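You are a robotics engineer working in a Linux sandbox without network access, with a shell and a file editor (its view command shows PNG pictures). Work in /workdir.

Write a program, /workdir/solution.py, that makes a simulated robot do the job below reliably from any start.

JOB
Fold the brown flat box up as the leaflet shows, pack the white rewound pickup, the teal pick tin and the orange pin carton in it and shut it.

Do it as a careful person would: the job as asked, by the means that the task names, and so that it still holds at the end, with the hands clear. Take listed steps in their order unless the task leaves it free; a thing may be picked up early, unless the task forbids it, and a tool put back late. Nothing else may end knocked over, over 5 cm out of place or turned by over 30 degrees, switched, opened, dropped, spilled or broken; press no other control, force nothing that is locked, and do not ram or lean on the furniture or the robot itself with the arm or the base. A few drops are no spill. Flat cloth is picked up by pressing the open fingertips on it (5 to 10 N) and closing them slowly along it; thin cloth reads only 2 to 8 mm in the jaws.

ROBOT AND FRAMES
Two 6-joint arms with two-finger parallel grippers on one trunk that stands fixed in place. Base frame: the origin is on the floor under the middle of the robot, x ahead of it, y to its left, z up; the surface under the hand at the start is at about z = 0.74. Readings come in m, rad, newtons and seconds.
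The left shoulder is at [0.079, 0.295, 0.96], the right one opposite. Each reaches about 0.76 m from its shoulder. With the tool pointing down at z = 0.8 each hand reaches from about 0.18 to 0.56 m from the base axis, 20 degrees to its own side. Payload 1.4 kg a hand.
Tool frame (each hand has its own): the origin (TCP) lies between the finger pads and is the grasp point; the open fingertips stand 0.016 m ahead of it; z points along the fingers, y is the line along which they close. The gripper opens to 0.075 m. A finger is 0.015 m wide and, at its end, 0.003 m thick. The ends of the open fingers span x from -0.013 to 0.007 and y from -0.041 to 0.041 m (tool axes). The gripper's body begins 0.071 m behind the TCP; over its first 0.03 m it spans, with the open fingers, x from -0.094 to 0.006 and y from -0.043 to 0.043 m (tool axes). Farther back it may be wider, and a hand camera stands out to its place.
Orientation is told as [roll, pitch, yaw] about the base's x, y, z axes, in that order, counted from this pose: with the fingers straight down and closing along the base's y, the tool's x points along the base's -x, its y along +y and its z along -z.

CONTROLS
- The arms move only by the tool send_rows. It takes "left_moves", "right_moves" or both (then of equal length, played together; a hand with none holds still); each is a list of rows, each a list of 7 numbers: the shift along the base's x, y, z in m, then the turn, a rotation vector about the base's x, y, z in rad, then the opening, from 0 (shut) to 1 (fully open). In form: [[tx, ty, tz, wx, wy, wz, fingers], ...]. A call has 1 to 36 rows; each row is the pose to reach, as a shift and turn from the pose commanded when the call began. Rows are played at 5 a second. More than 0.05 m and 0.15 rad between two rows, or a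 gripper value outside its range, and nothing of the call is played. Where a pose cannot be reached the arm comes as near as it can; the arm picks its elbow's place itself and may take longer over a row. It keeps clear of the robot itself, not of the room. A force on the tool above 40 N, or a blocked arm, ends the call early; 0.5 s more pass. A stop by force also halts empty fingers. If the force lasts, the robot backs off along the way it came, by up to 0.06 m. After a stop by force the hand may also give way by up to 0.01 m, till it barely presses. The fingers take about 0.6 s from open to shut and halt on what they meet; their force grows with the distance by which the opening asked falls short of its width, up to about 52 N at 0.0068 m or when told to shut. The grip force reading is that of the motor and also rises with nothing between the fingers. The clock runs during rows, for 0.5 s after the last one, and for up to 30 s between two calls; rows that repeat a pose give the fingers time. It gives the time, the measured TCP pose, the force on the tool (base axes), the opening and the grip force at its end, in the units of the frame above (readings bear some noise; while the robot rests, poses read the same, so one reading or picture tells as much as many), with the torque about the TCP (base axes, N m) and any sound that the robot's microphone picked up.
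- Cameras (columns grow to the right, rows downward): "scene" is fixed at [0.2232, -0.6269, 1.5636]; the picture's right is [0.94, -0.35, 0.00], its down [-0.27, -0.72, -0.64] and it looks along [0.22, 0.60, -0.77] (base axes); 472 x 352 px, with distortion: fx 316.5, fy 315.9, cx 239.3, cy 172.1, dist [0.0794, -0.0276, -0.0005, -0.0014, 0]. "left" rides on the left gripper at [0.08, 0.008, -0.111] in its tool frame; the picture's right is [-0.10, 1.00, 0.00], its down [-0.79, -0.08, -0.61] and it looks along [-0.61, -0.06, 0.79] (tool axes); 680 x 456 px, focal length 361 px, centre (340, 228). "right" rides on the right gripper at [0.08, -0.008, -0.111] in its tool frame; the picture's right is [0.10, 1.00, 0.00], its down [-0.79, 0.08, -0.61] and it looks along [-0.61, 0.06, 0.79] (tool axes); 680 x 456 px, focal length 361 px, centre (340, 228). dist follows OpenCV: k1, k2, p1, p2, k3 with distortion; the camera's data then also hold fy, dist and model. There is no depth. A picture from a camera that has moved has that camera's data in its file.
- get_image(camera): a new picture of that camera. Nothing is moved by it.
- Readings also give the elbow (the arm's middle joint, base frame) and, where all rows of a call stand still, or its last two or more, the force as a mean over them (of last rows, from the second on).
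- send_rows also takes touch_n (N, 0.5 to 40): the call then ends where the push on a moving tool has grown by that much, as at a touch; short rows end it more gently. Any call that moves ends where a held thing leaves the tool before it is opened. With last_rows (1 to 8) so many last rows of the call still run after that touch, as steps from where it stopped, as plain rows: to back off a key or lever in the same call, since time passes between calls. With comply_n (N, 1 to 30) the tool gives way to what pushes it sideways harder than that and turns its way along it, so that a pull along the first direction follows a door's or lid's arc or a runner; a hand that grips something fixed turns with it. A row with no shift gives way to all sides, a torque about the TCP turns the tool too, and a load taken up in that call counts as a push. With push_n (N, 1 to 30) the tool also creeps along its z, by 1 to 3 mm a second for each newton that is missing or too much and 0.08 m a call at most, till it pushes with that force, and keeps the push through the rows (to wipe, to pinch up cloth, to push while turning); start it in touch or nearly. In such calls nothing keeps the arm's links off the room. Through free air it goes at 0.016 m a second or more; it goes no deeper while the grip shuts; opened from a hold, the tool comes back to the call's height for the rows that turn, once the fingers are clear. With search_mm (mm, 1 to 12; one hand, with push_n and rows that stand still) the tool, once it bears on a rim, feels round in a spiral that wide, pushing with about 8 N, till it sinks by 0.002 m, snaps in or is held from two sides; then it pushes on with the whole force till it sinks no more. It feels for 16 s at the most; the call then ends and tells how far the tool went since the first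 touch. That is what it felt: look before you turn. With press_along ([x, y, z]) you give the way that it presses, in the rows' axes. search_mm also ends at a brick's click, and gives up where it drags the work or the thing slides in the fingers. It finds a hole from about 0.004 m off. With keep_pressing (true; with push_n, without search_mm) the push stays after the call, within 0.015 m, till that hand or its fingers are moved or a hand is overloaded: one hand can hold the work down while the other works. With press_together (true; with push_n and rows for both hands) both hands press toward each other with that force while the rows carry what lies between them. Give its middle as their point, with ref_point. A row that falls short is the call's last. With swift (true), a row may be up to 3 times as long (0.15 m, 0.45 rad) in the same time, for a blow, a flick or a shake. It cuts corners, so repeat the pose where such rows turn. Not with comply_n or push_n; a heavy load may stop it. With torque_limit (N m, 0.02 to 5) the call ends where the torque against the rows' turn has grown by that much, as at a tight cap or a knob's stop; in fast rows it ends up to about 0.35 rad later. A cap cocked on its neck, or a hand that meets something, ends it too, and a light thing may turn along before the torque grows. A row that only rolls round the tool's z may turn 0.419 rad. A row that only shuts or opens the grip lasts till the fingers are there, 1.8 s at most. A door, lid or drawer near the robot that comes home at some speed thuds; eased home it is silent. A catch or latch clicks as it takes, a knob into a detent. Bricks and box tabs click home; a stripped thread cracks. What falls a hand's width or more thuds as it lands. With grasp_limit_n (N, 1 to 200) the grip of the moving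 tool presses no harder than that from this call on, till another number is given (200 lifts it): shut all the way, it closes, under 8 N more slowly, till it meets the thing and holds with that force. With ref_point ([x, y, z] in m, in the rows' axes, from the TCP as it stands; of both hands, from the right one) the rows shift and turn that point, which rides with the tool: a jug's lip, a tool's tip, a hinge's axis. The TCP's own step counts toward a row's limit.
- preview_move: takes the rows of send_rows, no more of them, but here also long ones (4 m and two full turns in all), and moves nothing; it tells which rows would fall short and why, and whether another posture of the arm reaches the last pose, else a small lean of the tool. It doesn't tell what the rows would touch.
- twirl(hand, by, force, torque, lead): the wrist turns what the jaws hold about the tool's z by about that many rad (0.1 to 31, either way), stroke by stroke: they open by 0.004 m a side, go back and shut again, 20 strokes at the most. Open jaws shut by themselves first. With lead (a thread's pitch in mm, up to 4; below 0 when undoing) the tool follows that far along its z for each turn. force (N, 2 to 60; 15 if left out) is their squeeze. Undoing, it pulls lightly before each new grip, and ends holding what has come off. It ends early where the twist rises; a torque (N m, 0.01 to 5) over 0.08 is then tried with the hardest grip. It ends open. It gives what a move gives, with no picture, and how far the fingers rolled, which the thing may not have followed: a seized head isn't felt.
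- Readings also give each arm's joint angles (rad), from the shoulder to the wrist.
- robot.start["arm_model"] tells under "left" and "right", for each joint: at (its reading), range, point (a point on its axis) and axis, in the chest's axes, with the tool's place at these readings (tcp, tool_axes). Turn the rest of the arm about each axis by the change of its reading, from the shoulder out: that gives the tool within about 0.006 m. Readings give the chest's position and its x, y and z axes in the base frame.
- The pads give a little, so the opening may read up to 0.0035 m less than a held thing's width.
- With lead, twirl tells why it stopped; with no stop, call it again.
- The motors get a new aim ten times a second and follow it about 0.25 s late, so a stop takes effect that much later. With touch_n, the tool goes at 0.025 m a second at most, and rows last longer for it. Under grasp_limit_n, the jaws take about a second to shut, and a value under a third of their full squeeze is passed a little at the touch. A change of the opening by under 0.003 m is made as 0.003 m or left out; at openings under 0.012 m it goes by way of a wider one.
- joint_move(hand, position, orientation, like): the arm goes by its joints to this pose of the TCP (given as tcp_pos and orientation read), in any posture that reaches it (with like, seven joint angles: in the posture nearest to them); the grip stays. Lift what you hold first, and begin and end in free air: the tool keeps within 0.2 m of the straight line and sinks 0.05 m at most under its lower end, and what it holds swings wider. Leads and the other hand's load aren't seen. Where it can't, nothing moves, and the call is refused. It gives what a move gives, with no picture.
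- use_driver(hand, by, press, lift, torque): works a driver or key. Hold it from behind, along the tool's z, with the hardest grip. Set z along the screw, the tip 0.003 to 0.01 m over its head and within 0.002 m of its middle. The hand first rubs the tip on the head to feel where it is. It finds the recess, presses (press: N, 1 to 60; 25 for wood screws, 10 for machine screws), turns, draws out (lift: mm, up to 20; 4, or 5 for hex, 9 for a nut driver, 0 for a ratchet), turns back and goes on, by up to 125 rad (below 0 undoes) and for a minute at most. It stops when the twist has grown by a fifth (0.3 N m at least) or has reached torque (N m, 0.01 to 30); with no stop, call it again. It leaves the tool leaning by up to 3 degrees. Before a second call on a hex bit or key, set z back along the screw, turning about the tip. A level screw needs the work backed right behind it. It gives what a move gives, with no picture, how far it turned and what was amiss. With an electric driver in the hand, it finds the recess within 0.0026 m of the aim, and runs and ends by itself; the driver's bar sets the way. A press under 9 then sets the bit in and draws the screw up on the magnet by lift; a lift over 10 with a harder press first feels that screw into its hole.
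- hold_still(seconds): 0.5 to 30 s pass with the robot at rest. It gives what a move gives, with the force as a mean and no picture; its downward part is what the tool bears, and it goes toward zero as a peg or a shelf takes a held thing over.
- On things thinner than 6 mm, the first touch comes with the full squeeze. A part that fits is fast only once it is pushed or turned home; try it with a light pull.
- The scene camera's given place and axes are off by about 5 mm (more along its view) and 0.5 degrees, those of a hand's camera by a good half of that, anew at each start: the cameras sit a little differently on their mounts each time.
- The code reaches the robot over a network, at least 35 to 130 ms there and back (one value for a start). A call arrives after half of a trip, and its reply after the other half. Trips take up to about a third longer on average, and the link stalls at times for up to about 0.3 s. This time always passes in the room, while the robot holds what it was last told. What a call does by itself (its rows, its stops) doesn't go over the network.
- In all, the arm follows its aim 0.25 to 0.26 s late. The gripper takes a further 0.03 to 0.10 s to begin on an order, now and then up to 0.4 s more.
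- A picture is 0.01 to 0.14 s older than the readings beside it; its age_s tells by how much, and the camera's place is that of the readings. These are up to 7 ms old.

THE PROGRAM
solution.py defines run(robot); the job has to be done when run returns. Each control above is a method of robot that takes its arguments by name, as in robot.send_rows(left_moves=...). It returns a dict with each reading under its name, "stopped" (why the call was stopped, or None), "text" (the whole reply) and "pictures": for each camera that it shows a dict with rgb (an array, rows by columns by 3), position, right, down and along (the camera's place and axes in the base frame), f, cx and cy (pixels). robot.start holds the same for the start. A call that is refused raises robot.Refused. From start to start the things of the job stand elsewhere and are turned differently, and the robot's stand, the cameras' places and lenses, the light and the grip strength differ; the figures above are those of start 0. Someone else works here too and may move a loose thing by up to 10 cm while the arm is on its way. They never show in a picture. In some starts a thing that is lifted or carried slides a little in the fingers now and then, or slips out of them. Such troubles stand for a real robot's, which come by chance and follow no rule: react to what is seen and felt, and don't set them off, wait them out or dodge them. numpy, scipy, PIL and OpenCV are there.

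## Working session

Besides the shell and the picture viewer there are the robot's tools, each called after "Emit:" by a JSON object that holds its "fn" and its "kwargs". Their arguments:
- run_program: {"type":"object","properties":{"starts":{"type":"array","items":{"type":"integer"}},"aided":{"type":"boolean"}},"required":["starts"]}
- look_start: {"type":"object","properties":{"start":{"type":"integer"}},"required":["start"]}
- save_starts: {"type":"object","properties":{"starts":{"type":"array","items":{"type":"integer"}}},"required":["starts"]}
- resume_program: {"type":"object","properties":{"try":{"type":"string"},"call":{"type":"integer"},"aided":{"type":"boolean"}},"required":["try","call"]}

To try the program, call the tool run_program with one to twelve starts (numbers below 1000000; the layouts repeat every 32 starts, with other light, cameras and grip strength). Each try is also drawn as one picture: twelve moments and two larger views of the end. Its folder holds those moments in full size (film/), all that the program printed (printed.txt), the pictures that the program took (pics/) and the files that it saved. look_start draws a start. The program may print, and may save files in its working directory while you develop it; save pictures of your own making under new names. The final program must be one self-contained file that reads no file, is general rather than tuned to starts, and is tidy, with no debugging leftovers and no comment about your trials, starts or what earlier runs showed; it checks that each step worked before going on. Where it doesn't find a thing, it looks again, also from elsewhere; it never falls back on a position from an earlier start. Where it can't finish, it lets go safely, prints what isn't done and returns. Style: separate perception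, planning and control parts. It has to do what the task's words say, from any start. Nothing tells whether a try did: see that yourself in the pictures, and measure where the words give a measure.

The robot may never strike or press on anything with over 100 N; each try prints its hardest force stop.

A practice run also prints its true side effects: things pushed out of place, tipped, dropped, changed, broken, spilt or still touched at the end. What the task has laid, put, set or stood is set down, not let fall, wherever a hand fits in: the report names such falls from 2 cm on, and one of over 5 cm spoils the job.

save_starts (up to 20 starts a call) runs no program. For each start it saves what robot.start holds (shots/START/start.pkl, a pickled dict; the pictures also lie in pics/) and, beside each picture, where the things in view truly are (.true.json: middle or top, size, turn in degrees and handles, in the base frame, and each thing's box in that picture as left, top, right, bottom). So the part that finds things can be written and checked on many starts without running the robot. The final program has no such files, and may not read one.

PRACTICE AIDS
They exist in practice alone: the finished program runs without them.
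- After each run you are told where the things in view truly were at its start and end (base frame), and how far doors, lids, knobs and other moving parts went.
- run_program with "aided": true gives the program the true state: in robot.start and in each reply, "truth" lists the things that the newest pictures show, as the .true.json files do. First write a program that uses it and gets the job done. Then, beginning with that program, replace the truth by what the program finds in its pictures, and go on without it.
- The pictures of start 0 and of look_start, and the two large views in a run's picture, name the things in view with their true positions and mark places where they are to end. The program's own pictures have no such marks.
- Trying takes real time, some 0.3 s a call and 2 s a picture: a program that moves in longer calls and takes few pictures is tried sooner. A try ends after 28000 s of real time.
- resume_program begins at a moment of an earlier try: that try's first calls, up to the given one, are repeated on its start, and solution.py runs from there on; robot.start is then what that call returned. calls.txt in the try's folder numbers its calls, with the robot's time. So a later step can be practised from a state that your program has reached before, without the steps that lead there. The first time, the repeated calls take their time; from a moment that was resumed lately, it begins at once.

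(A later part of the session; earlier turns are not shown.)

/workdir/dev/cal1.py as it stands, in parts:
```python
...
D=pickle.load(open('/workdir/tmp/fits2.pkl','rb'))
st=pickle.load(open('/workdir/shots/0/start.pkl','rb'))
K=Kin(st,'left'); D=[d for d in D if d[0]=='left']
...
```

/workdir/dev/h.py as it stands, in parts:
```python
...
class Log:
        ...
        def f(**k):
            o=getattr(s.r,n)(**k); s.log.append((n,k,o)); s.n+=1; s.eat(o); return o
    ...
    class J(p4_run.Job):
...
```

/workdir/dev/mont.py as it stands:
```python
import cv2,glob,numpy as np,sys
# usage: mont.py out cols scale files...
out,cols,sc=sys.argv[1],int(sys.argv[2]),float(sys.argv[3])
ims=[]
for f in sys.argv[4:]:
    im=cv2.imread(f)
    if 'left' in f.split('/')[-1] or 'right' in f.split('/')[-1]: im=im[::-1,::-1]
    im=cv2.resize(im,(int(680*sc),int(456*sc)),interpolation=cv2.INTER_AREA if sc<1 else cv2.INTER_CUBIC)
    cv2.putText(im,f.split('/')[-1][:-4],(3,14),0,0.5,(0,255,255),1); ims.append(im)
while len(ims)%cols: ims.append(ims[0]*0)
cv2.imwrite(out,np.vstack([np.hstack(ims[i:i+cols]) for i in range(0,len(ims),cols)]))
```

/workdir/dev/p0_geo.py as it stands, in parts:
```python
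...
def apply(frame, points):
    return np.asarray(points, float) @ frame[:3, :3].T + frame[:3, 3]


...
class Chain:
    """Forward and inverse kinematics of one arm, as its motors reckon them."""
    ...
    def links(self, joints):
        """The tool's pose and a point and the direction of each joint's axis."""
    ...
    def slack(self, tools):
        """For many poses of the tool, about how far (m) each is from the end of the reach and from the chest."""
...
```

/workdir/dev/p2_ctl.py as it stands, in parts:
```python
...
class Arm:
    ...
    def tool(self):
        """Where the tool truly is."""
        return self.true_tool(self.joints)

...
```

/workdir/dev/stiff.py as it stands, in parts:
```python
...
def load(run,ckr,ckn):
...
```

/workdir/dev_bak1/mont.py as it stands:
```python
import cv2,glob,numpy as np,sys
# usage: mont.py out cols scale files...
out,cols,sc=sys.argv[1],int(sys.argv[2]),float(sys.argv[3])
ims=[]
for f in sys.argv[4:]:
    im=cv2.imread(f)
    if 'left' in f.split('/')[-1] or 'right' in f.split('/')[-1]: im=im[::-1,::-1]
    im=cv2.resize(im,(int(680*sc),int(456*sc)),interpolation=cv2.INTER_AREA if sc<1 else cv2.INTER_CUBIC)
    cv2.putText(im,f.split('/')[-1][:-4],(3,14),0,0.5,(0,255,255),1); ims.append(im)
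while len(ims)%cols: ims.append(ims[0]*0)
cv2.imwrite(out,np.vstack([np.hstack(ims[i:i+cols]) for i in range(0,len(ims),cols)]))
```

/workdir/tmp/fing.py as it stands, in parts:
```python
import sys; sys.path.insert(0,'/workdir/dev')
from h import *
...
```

Emit:
{"fn": "run_program", "kwargs": {"starts": [0,1,2,3], "aided": true}}

```text
start 0: the program ran to its end; ended at 32 s after 332 calls; force stops 0; side effects: none; picture: runs/058_start0/film.png
truly, at the start (base frame, m): brown flat box middle [0.477, 0.103, 0.741], turned -76.0 degrees; white rewound pickup middle [0.553, 0.323, 0.749], turned 48.0 degrees; brown flat box inside top [0.478, 0.104, 0.743], turned -76.0 degrees; teal pick tin middle [0.643, -0.079, 0.748], turned -15.0 degrees; orange pin carton middle [0.522, -0.093, 0.748], turned 164.0 degrees; black amplifier knob middle [0.4, -0.43, 0.749], turned -105.0 degrees; black amplifier knob middle [0.4, -0.37, 0.749], turned -130.0 degrees; brown flat box left front ear middle [0.37, 0.198, 0.741], turned to -0.0 degrees (shut 90.0, open 0.0); valve amplifier middle [0.55, -0.49, 0.796], turned -90.0 degrees; rectifier valve middle [0.458, -0.281, 0.794], turned -55.0 degrees; brown flat box left side middle [0.448, 0.218, 0.741], turned to 0.0 degrees (shut 90.0, open 0.0); brown flat box inner wall middle [0.353, 0.072, 0.741], turned to -0.0 degrees (shut 90.0, open 0.0); brown flat box wall top middle [0.377, 0.078, 0.741], turned to -0.0 degrees (shut 90.0, open 0.0); brown flat box front wall middle [0.401, 0.084, 0.741], turned to -0.0 degrees (shut 90.0, open 0.0); power valve middle [0.52, -0.281, 0.788], turned -70.0 degrees; brown flat box left back ear middle [0.523, 0.237, 0.741], turned to 0.0 degrees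 (shut 90.0, open 0.0)
truly, at the end (base frame, m): brown flat box middle [0.477, 0.103, 0.741], turned -76.0 degrees; white rewound pickup middle [0.553, 0.323, 0.749], turned 48.0 degrees; brown flat box inside top [0.478, 0.104, 0.743], turned -76.0 degrees; teal pick tin middle [0.643, -0.079, 0.748], turned -15.0 degrees; orange pin carton middle [0.522, -0.093, 0.748], turned 164.0 degrees; black amplifier knob middle [0.4, -0.43, 0.749], turned -105.0 degrees; brown flat box left front ear middle [0.37, 0.198, 0.741], turned to -0.0 degrees (shut 90.0, open 0.0); black amplifier knob middle [0.4, -0.37, 0.749], turned -130.0 degrees; brown flat box left side middle [0.448, 0.218, 0.741], turned to 0.0 degrees (shut 90.0, open 0.0); white power lead middle [0.366, 0.5, 0.742]; white power plug middle [0.477, 0.476, 0.745], turned 90.0 degrees; rectifier valve middle [0.458, -0.281, 0.794], turned -55.0 degrees; valve amplifier middle [0.55, -0.49, 0.796], turned -90.0 degrees; brown flat box left back ear middle [0.523, 0.237, 0.741], turned to 0.0 degrees (shut 90.0, open 0.0); brown flat box inner wall middle [0.353, 0.072, 0.741], turned to -0.0 degrees (shut 90.0, open 0.0); brown flat box wall top middle [0.377, 0.078, 0.741], turned to -0.0 degrees (shut 90.0, open 0.0)
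truly, parts that move: brown flat box left front ear turns from 90 (shut) to 0 (open) degrees: -0 at the start, -0 to -0 on the way, -0 at the end; brown flat box left side turns from 90 (shut) to 0 (open) degrees: 0 at the start, 0 to 0 on the way, 0 at the end; brown flat box inner wall turns from 90 (shut) to 0 (open) degrees: -0 at the start, -0 to -0 on the way, -0 at the end; brown flat box wall top turns from 90 (shut) to 0 (open) degrees: -0 at the start, -0 to -0 on the way, -0 at the end; brown flat box front wall turns from 90 (shut) to 0 (open) degrees: -0 at the start, -0 to -0 on the way, -0 at the end; brown flat box left back ear turns from 90 (shut) to 0 (open) degrees: 0 at the start, 0 to 0 on the way, 0 at the end
every row is in reach
every row is in reach
every row is in reach
left hand would fall short: row 1 (row 1: the arm would meet the robot's body; short by 0.038 m and 0.14 rad; no clear posture reaches the last pose from here; it does with the tool turned by [-0.035, 0.471, -0.227] rad about the base axes)
every row is in reach
every row is in reach

start 1: the program ran to its end; ended at 34 s after 332 calls; force stops 0; side effects: none; picture: runs/058_start1/film.png
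truly, at the start (base frame, m): brown flat box middle [0.384, 0.104, 0.741], turned 84.0 degrees; white rewound pickup middle [0.479, 0.301, 0.749], turned 19.0 degrees; brown flat box inside top [0.382, 0.104, 0.743], turned 84.0 degrees; teal pick tin middle [0.436, -0.117, 0.748], turned 3.0 degrees; orange pin carton middle [0.578, -0.157, 0.748], turned 166.0 degrees; brown flat box right back ear middle [0.319, 0.23, 0.741], turned to 0.0 degrees (shut 90.0, open 0.0); brown flat box right side middle [0.397, 0.222, 0.741], turned to -0.0 degrees (shut 90.0, open 0.0); brown flat box back wall middle [0.306, 0.112, 0.741], turned to -0.0 degrees (shut 90.0, open 0.0); brown flat box right lid wing middle [0.243, 0.227, 0.741], turned to 0.0 degrees (shut 90.0, open 0.0); brown flat box right front ear middle [0.476, 0.213, 0.741], turned to -0.0 degrees (shut 90.0, open 0.0); brown flat box lid middle [0.234, 0.12, 0.741], turned to -0.0 degrees (shut 90.0, open 0.0); brown flat box front wall middle [0.462, 0.096, 0.741], turned to -0.0 degrees (shut 90.0, open 0.0); black amplifier knob middle [0.35, -0.42, 0.749], turned -130.0 degrees; rectifier valve middle [0.408, -0.331, 0.794], turned -55.0 degrees; black amplifier knob middle [0.35, -0.48, 0.749], turned -105.0 degrees; brown flat box wall top middle [0.487, 0.093, 0.741], turned to 0.0 degrees (shut 90.0, open 0.0)
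truly, at the end (base frame, m): brown flat box middle [0.384, 0.104, 0.741], turned 84.0 degrees; white rewound pickup middle [0.479, 0.301, 0.749], turned 19.0 degrees; brown flat box inside top [0.382, 0.104, 0.743], turned 84.0 degrees; teal pick tin middle [0.436, -0.117, 0.748], turned 3.0 degrees; orange pin carton middle [0.578, -0.157, 0.748], turned 166.0 degrees; black amplifier knob middle [0.35, -0.48, 0.749], turned -105.0 degrees; brown flat box right back ear middle [0.319, 0.23, 0.741], turned to 0.0 degrees (shut 90.0, open 0.0); brown flat box right lid wing middle [0.243, 0.227, 0.741], turned to 0.0 degrees (shut 90.0, open 0.0); black amplifier knob middle [0.35, -0.42, 0.749], turned -130.0 degrees; white power lead middle [0.316, 0.45, 0.742]; brown flat box right side middle [0.397, 0.222, 0.741], turned to -0.0 degrees (shut 90.0, open 0.0); rectifier valve middle [0.408, -0.331, 0.794], turned -55.0 degrees; white power plug middle [0.427, 0.426, 0.745], turned 90.0 degrees; valve amplifier middle [0.5, -0.54, 0.796], turned -90.0 degrees; white power plug middle [0.427, 0.474, 0.745], turned 90.0 degrees; brown flat box back wall middle [0.306, 0.112, 0.741], turned to -0.0 degrees (shut 90.0, open 0.0)
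truly, parts that move: brown flat box right back ear turns from 90 (shut) to 0 (open) degrees: 0 at the start, 0 to 0 on the way, 0 at the end; brown flat box right side turns from 90 (shut) to 0 (open) degrees: -0 at the start, -0 to -0 on the way, -0 at the end; brown flat box back wall turns from 90 (shut) to 0 (open) degrees: -0 at the start, -0 to -0 on the way, -0 at the end; brown flat box right lid wing turns from 90 (shut) to 0 (open) degrees: 0 at the start, 0 to 0 on the way, 0 at the end; brown flat box right front ear turns from 90 (shut) to 0 (open) degrees: -0 at the start, -0 to -0 on the way, -0 at the end; brown flat box lid turns from 90 (shut) to 0 (open) degrees: -0 at the start, -0 to -0 on the way, -0 at the end; brown flat box front wall turns from 90 (shut) to 0 (open) degrees: -0 at the start, -0 to -0 on the way, -0 at the end; brown flat box wall top turns from 90 (shut) to 0 (open) degrees: 0 at the start, 0 to 0 on the way, 0 at the end
every row is in reach
every row is in reach
every row is in reach
every row is in reach
every row is in reach
every row is in reach

start 2: the program ran to its end; ended at 35 s after 332 calls; force stops 0; side effects: none; picture: runs/058_start2/film.png
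truly, at the start (base frame, m): brown flat box middle [0.487, 0.062, 0.741], turned -58.0 degrees; white rewound pickup middle [0.493, 0.268, 0.749], turned 23.0 degrees; brown flat box inside top [0.488, 0.063, 0.743], turned -58.0 degrees; teal pick tin middle [0.634, -0.083, 0.748], turned -106.0 degrees; orange pin carton middle [0.503, -0.204, 0.748], turned 25.0 degrees; brown flat box left side middle [0.423, 0.161, 0.741], turned to 0.0 degrees (shut 90.0, open 0.0); brown flat box left front ear middle [0.356, 0.118, 0.741], turned to -0.0 degrees (shut 90.0, open 0.0); brown flat box inner wall middle [0.379, -0.007, 0.741], turned to -0.0 degrees (shut 90.0, open 0.0); brown flat box left back ear middle [0.489, 0.203, 0.741], turned to 0.0 degrees (shut 90.0, open 0.0); brown flat box wall top middle [0.399, 0.006, 0.741], turned to -0.0 degrees (shut 90.0, open 0.0); brown flat box front wall middle [0.42, 0.02, 0.741], turned to -0.0 degrees (shut 90.0, open 0.0); brown flat box right front ear middle [0.482, -0.081, 0.741], turned to -0.0 degrees (shut 90.0, open 0.0); brown flat box left lid wing middle [0.559, 0.235, 0.741], turned to 0.0 degrees (shut 90.0, open 0.0); small valve middle [0.458, -0.279, 0.778], turned -90.0 degrees; brown flat box back wall middle [0.553, 0.104, 0.741], turned to -0.0 degrees (shut 90.0, open 0.0); brown flat box right side middle [0.55, -0.038, 0.741], turned to 0.0 degrees (shut 90.0, open 0.0)
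truly, at the end (base frame, m): brown flat box middle [0.487, 0.062, 0.741], turned -58.0 degrees; white rewound pickup middle [0.493, 0.268, 0.749], turned 23.0 degrees; brown flat box inside top [0.488, 0.063, 0.743], turned -58.0 degrees; teal pick tin middle [0.634, -0.083, 0.748], turned -106.0 degrees; orange pin carton middle [0.503, -0.204, 0.748], turned 25.0 degrees; black amplifier knob middle [0.4, -0.48, 0.749], turned -105.0 degrees; black amplifier knob middle [0.4, -0.42, 0.749], turned -130.0 degrees; white power lead middle [0.366, 0.45, 0.742]; rectifier valve middle [0.458, -0.331, 0.794], turned -55.0 degrees; brown flat box left side middle [0.423, 0.161, 0.741], turned to 0.0 degrees (shut 90.0, open 0.0); brown flat box left front ear middle [0.356, 0.118, 0.741], turned to -0.0 degrees (shut 90.0, open 0.0); white power plug middle [0.477, 0.426, 0.745], turned 90.0 degrees; brown flat box left back ear middle [0.489, 0.203, 0.741], turned to 0.0 degrees (shut 90.0, open 0.0); valve amplifier middle [0.55, -0.54, 0.796], turned -90.0 degrees; white power plug middle [0.477, 0.474, 0.745], turned 90.0 degrees; power valve middle [0.52, -0.331, 0.788], turned -70.0 degrees
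truly, parts that move: brown flat box left side turns from 90 (shut) to 0 (open) degrees: 0 at the start, 0 to 0 on the way, 0 at the end; brown flat box left front ear turns from 90 (shut) to 0 (open) degrees: -0 at the start, -0 to -0 on the way, -0 at the end; brown flat box inner wall turns from 90 (shut) to 0 (open) degrees: -0 at the start, -0 to -0 on the way, -0 at the end; brown flat box left back ear turns from 90 (shut) to 0 (open) degrees: 0 at the start, 0 to 0 on the way, 0 at the end; brown flat box wall top turns from 90 (shut) to 0 (open) degrees: -0 at the start, -0 to -0 on the way, -0 at the end; brown flat box front wall turns from 90 (shut) to 0 (open) degrees: -0 at the start, -0 to -0 on the way, -0 at the end; brown flat box right front ear turns from 90 (shut) to 0 (open) degrees: -0 at the start, -0 to -0 on the way, -0 at the end; brown flat box left lid wing turns from 90 (shut) to 0 (open) degrees: 0 at the start, 0 to 0 on the way, 0 at the end
every row is in reach
every row is in reach
every row is in reach
every row is in reach
every row is in reach
every row is in reach

start 3: the program ran to its end; ended at 56 s after 332 calls; force stops 0; side effects: none; picture: runs/058_start3/film.png
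truly, at the start (base frame, m): brown flat box middle [0.379, -0.007, 0.741], turned -126.0 degrees; white rewound pickup middle [0.543, 0.232, 0.749], turned -48.0 degrees; brown flat box inside top [0.38, -0.008, 0.743], turned -126.0 degrees; teal pick tin middle [0.59, -0.22, 0.748], turned 158.0 degrees; orange pin carton middle [0.387, -0.249, 0.748], turned -114.0 degrees; small valve middle [0.408, -0.329, 0.778], turned -90.0 degrees; brown flat box right back ear middle [0.371, -0.148, 0.741], turned to 0.0 degrees (shut 90.0, open 0.0); rectifier valve middle [0.408, -0.381, 0.794], turned -55.0 degrees; brown flat box right lid wing middle [0.438, -0.185, 0.741], turned to 0.0 degrees (shut 90.0, open 0.0); brown flat box right side middle [0.308, -0.102, 0.741], turned to 0.0 degrees (shut 90.0, open 0.0); small valve middle [0.47, -0.329, 0.778], turned -90.0 degrees; brown flat box inner wall middle [0.276, 0.069, 0.741], turned to -0.0 degrees (shut 90.0, open 0.0); brown flat box wall top middle [0.296, 0.054, 0.741], turned to -0.0 degrees (shut 90.0, open 0.0); brown flat box front wall middle [0.316, 0.039, 0.741], turned to -0.0 degrees (shut 90.0, open 0.0); power valve middle [0.47, -0.381, 0.788], turned -70.0 degrees; brown flat box right front ear middle [0.244, -0.054, 0.741], turned to -0.0 degrees (shut 90.0, open 0.0)
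truly, at the end (base frame, m): brown flat box middle [0.379, -0.007, 0.741], turned -126.0 degrees; white rewound pickup middle [0.543, 0.232, 0.749], turned -48.0 degrees; brown flat box inside top [0.38, -0.008, 0.743], turned -126.0 degrees; teal pick tin middle [0.59, -0.22, 0.748], turned 158.0 degrees; orange pin carton middle [0.387, -0.249, 0.748], turned -114.0 degrees; black amplifier knob middle [0.35, -0.53, 0.749], turned -105.0 degrees; black amplifier knob middle [0.35, -0.47, 0.749], turned -130.0 degrees; white power lead middle [0.316, 0.4, 0.742]; rectifier valve middle [0.408, -0.381, 0.794], turned -55.0 degrees; white power plug middle [0.427, 0.376, 0.745], turned 90.0 degrees; white power plug middle [0.427, 0.424, 0.745], turned 90.0 degrees; power valve middle [0.47, -0.381, 0.788], turned -70.0 degrees; small valve middle [0.408, -0.329, 0.778], turned -90.0 degrees; yellow patch lead middle [0.306, 0.51, 0.743]; yellow patch plug middle [0.417, 0.486, 0.747], turned 90.0 degrees; valve amplifier middle [0.5, -0.59, 0.796], turned -90.0 degrees
truly, parts that move: brown flat box right back ear turns from 90 (shut) to 0 (open) degrees: 0 at the start, 0 to 0 on the way, 0 at the end; brown flat box right lid wing turns from 90 (shut) to 0 (open) degrees: 0 at the start, 0 to 0 on the way, 0 at the end; brown flat box right side turns from 90 (shut) to 0 (open) degrees: 0 at the start, 0 to 0 on the way, 0 at the end; brown flat box inner wall turns from 90 (shut) to 0 (open) degrees: -0 at the start, -0 to -0 on the way, -0 at the end; brown flat box wall top turns from 90 (shut) to 0 (open) degrees: -0 at the start, -0 to -0 on the way, -0 at the end; brown flat box front wall turns from 90 (shut) to 0 (open) degrees: -0 at the start, -0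 to -0 on the way, -0 at the end; brown flat box right front ear turns from 90 (shut) to 0 (open) degrees: -0 at the start, -0 to -0 on the way, -0 at the end; brown flat box left front ear turns from 90 (shut) to 0 (open) degrees: -0 at the start, -0 to -0 on the way, -0 at the end
every row is in reach
left hand would fall short: row 1 (row 1: the arm would meet the robot's body; short by 0.04 m and 0.035 rad; no clear posture reaches the last pose from here; it does with the tool turned by [-0.105, 0.244, -0.035] rad about the base axes)
every row is in reach
every row is in reach
every row is in reach
every row is in reach
```

```bash
cd /workdir/dev; cat > ../tmp/body.py <<'E'
import sys; sys.path.insert(0,'/workdir/dev')
from h import *
from scipy.optimize import minimize
np.set_printoptions(precision=3)
st=pickle.load(open('/workdir/shots/0/start.pkl','rb')); ch=Chain(st,'left')
T=[];J=[];bad=[];why={}
for k in range(4):
    for P,t in pickle.load(open(f'/workdir/runs/058_start{k}/prev.pkl','rb')):
        m=re.search(r'row 1: ([^;]*);',t); w=m[1] if m else 'ok'; why[w]=why.get(w,0)+1
        if w=='ok' or 'body' in w: T.append(P[0][0]); J.append(P[0][1]); bad.append(w!='ok')
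T=np.array(T);bad=np.array(bad);print(why)
sl=ch.slack(T); print('old model: bad with slack>0',np.sort(sl[bad])[-8:],' ok with slack<0',(sl[~bad]<0).sum())
L=[ch.links(j) for j in J]; pts=np.array([l[1] for l in L])
import matplotlib; matplotlib.use('Agg'); import matplotlib.pyplot as plt
fig,ax=plt.subplots(2,4,figsize=(16,8))
cand={'cam':(0.08,0,-.111),'j6_-100':(-.044,0,-.084),'j6_-166':(-.044,0,-.166),'rail+':(-.044,.05,-.08),'tip':(0,0,.016),'heel':(-.09,0,-.06),'j5':(-.044,0,-.24)}
for a,(n,p) in zip(ax.flat,cand.items()):
    q=np.array([apply(t,p) for t in T]); a.scatter(q[~bad,1],q[~bad,0],s=5,c='g'); a.scatter(q[bad,1],q[bad,0],s=5,c='r'); a.set_title(n)
plt.tight_layout();plt.savefig('/workdir/tmp/f.png',dpi=80)
pickle.dump((T,np.array(J),bad),open('/workdir/tmp/body.pkl','wb'))
E
python ../tmp/body.py
```

```text
{'ok': 1149, "the arm would meet the robot's body": 171}
old model: bad with slack>0 [0.023 0.023 0.025 0.025 0.025 0.026 0.026 0.027]  ok with slack<0 500Traceback (most recent call last):
  File "/workdir/dev/../tmp/body.py", line 14, in <module>
    import matplotlib; matplotlib.use('Agg'); import matplotlib.pyplot as plt
    ^^^^^^^^^^^^^^^^^
ModuleNotFoundError: No module named 'matplotlib'
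```

```bash
cd /workdir/dev; cat > ../tmp/body2.py <<'E'
import sys; sys.path.insert(0,'/workdir/dev')
from h import *
np.set_printoptions(precision=3)
T,J,bad=pickle.load(open('/workdir/tmp/body.pkl','rb'))
cand={'cam':(0.08,0,-.111),'j6_-100':(-.044,0,-.084),'j6_-166':(-.044,0,-.166),'rail+':(-.044,.05,-.08),'tip':(0,0,.016),'heel':(-.09,0,-.06),'j5':(-.044,0,-.24),'mid':(-.02,0,-.04)}
ims=[]
for n,p in cand.items():
    q=np.array([apply(t,p) for t in T]); im=np.full((380,380,3),255,np.uint8)
    for v in np.arange(0,.5,.05): cv2.line(im,(0,int(380-v*1000+20)),(380,int(380-v*1000+20)),(220,220,220))
    cv2.line(im,(130,0),(130,380),(200,200,200))
    for b in (False,True):
        for x,y,z in q[bad==b]: cv2.circle(im,(int(130+y*650),int(380-x*1000+20)),2,(0,0,255) if b else (0,160,0),-1)
    cv2.putText(im,n,(5,15),0,.5,(0,0,0)); ims.append(im)
cv2.imwrite('/workdir/tmp/f.png',np.vstack([np.hstack(ims[:4]),np.hstack(ims[4:])]))
E
python ../tmp/body2.py
```

```text
Traceback (most recent call last):
  File "/workdir/dev/../tmp/body2.py", line 4, in <module>
    T,J,bad=pickle.load(open('/workdir/tmp/body.pkl','rb'))
                        ~~~~^^^^^^^^^^^^^^^^^^^^^^^^^^^^^^
FileNotFoundError: [Errno 2] No such file or directory: '/workdir/tmp/body.pkl'
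```

View /workdir/tmp/f.png

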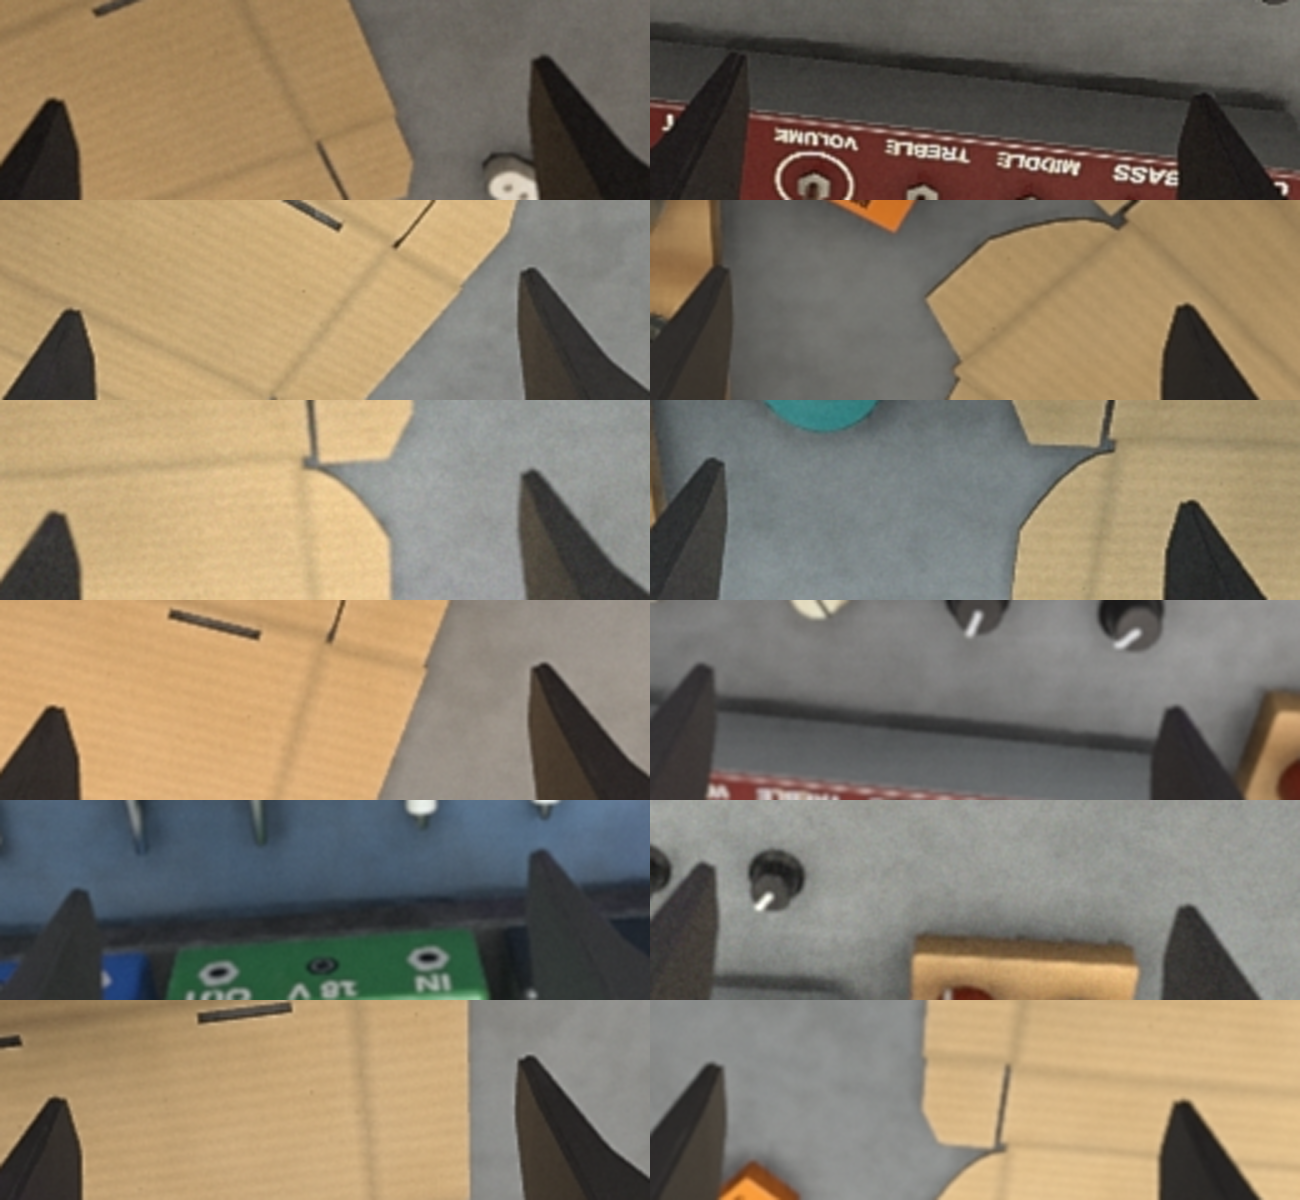

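```bash
cd /workdir/dev; grep -v -e matplotlib -e "^fig" -e "^cand" -e "^for a," -e "a.scatter" -e "^plt" ../tmp/body.py > ../tmp/b1.py; python ../tmp/b1.py && python ../tmp/body2.py && cp ../tmp/f.png ../tmp/body.png
```

```text
{'ok': 1149, "the arm would meet the robot's body": 171}
old model: bad with slack>0 [0.023 0.023 0.025 0.025 0.025 0.026 0.026 0.027]  ok with slack<0 500
```

View /workdir/tmp/body.png

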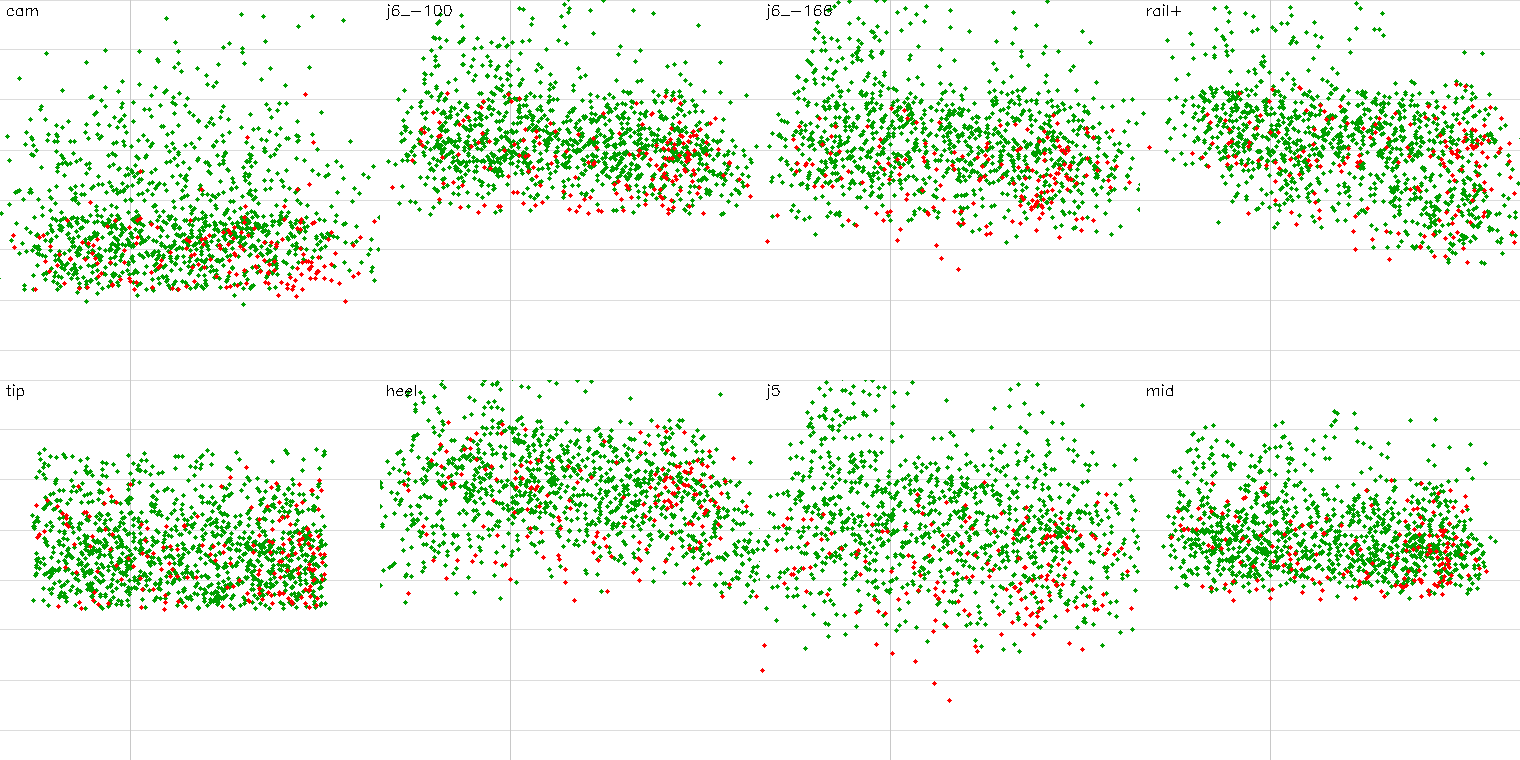

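```bash
cd /workdir/dev; sed -e 's/(int(130+y\*650),int(380-x\*1000+20))/(int((z-.72)*1000),int(380-x*1000+20))/' -e 's#tmp/f.png#tmp/body.png#' ../tmp/body2.py > ../tmp/body3.py; python ../tmp/body3.py
```

```text
(no output)
```

View /workdir/tmp/body.png

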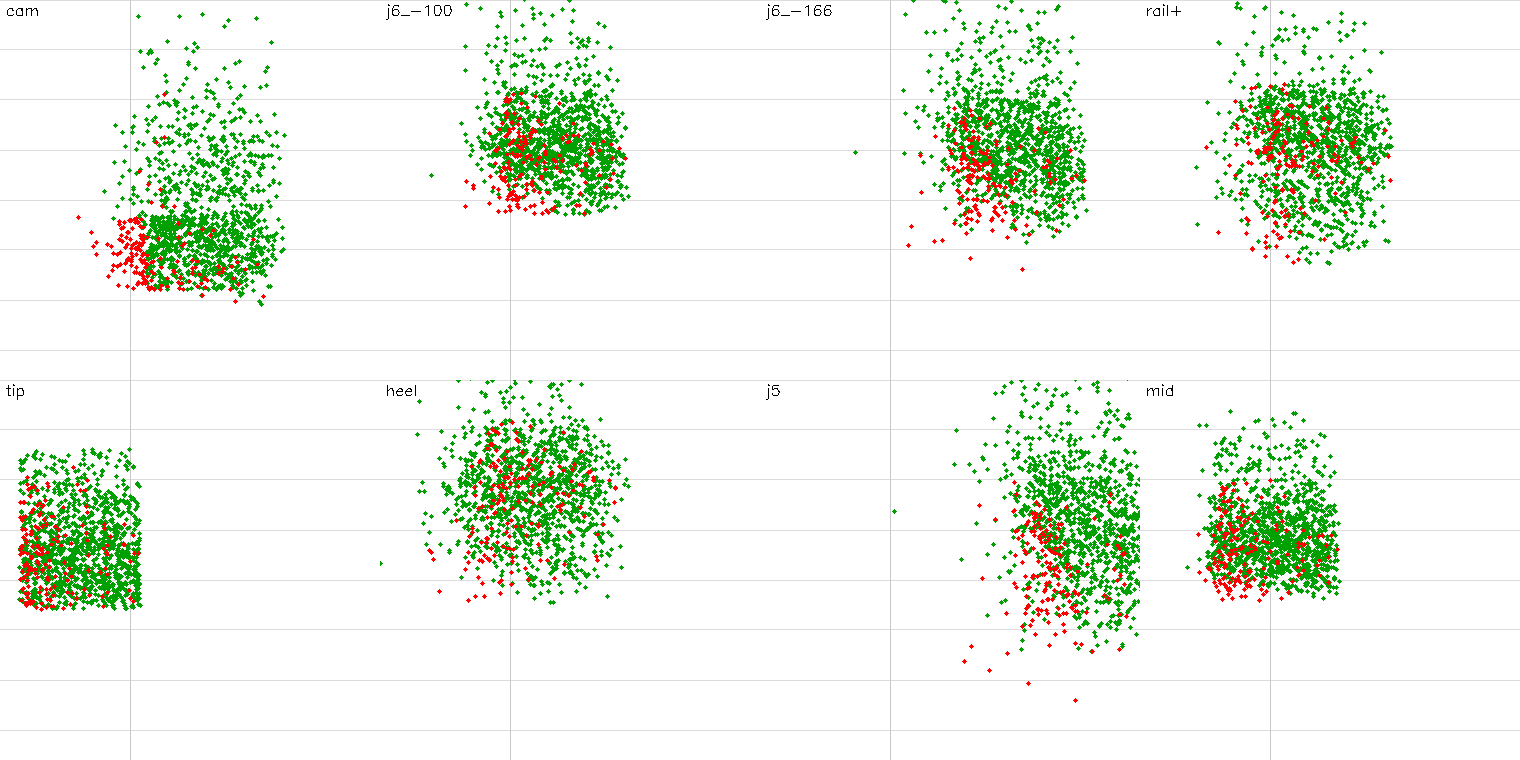

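```bash
cd /workdir/dev; cat > ../tmp/body4.py <<'E'
import sys; sys.path.insert(0,'/workdir/dev')
from h import *
from scipy.optimize import minimize
np.set_printoptions(precision=3,suppress=True)
T,J,bad=pickle.load(open('/workdir/tmp/body.pkl','rb'))
def pt(p): return T[:,:3,:3]@np.array(p)+T[:,:3,3]
def corner(q,a,b,r):
    d=np.c_[q[:,0]-a,q[:,2]-b]; return np.linalg.norm(np.maximum(d,0),axis=1)+np.minimum(d.max(1),0)-r
def terms(v):
    cam=pt((v[0],0,v[1])); body=pt((-.044,0,v[2]))
    sh=lambda q:np.linalg.norm(q[:,:2]-[.06,.3],axis=1)
    return np.array([corner(cam,v[3],v[4],v[5]),corner(body,v[3],v[4],v[6]),sh(cam)-v[7]+v[9]*np.maximum(cam[:,2]-.93,0),sh(body)-v[8]])
v0=np.array([.08,-.111,-.084,.15,.82,.04,.07,.08,.13,0.])
def loss(v,s=.002):
    m=terms(v).min(0)/s*np.where(bad,-1,1); return np.sum(np.minimum(np.logaddexp(0,-m),4+.1*np.logaddexp(0,-m)))+np.sum(((v-v0)/np.r_[[.03]*9,1])**2)
v=v0
for s in(.008,.004,.002,.0015): v=minimize(loss,v,args=(s,),method='Powell').x
t=terms(v); m=t.min(0); print(v,'wrong bad',(m[bad]>0).sum(),'wrong ok',(m[~bad]<0).sum(),np.bincount(t.argmin(0)[bad]))
print(np.sort(m[bad])[-15:],np.sort(m[~bad])[:15])
for i in np.where(bad&(m>.003))[0]: print(m[i].round(3),'cam',pt((.08,0,-.111))[i],'body',pt((-.044,0,-.084))[i],J[i])
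E
python ../tmp/body4.py
```

```text
[ 0.08  -0.118 -0.078  0.157  0.832  0.041  0.063  0.084  0.122 -0.017] wrong bad 19 wrong ok 16 [95 43 33]
[0.002 0.002 0.003 0.003 0.003 0.003 0.004 0.004 0.005 0.006 0.008 0.01  0.018 0.024 0.025] [-0.019 -0.012 -0.011 -0.01  -0.008 -0.006 -0.006 -0.004 -0.004 -0.002 -0.002 -0.001 -0.001 -0.001 -0.   ]
0.003 cam [ 0.142 -0.091  0.88 ] body [ 0.223 -0.002  0.841] [1.044 0.637 1.949 0.645 1.437 1.832]
0.018 cam [0.116 0.213 0.922] body [0.212 0.292 0.946] [ 0.054 -0.832  2.876  0.544  1.573  0.749]
0.025 cam [0.14  0.153 0.913] body [0.194 0.039 0.917] [ 1.087  0.135  2.328  0.434  1.538 -0.035]
0.004 cam [0.128 0.033 0.894] body [ 0.193 -0.076  0.894] [1.253 0.546 1.847 0.551 1.678 0.204]
0.004 cam [ 0.138 -0.029  0.872] body [ 0.259 -0.031  0.909] [ 1.081  0.362  2.188 -0.     1.813  0.973]
0.01 cam [0.118 0.098 0.91 ] body [0.208 0.011 0.888] [1.175 0.463 2.019 0.74  1.881 0.351]
0.024 cam [0.126 0.212 0.912] body [0.242 0.246 0.953] [ 0.431 -0.507  2.728  0.481  1.899  0.637]
0.006 cam [ 0.114 -0.027  0.881] body [ 0.217 -0.102  0.872] [1.165 0.665 1.77  0.424 1.388 0.608]
0.008 cam [0.116 0.18  0.902] body [0.218 0.249 0.872] [ 0.282 -0.071  2.767  0.411  1.516  0.897]
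0.005 cam [0.117 0.233 0.899] body [0.238 0.271 0.895] [ 0.254 -0.151  2.711  0.484  1.774  0.537]
```

```bash
cd /workdir
ls runs/057_start7/pics/*.png | tail -n +14 | tr '\n' ' '; python dev/mont.py tmp/f.png 4 0.56 $(ls runs/057_start7/pics/*.png | tail -n +14 | head -20)
```

```text
runs/057_start7/pics/032_left.png runs/057_start7/pics/048_left.png runs/057_start7/pics/055_left.png runs/057_start7/pics/059_right.png runs/057_start7/pics/075_left.png runs/057_start7/pics/096_right.png runs/057_start7/pics/117_right.png runs/057_start7/pics/143_left.png runs/057_start7/pics/157_right.png runs/057_start7/pics/171_left.png runs/057_start7/pics/182_left.png runs/057_start7/pics/194_left.png runs/057_start7/pics/202_left.png runs/057_start7/pics/207_right.png runs/057_start7/pics/215_right.png runs/057_start7/pics/220_left.png runs/057_start7/pics/228_left.png runs/057_start7/pics/232_left.png 
```

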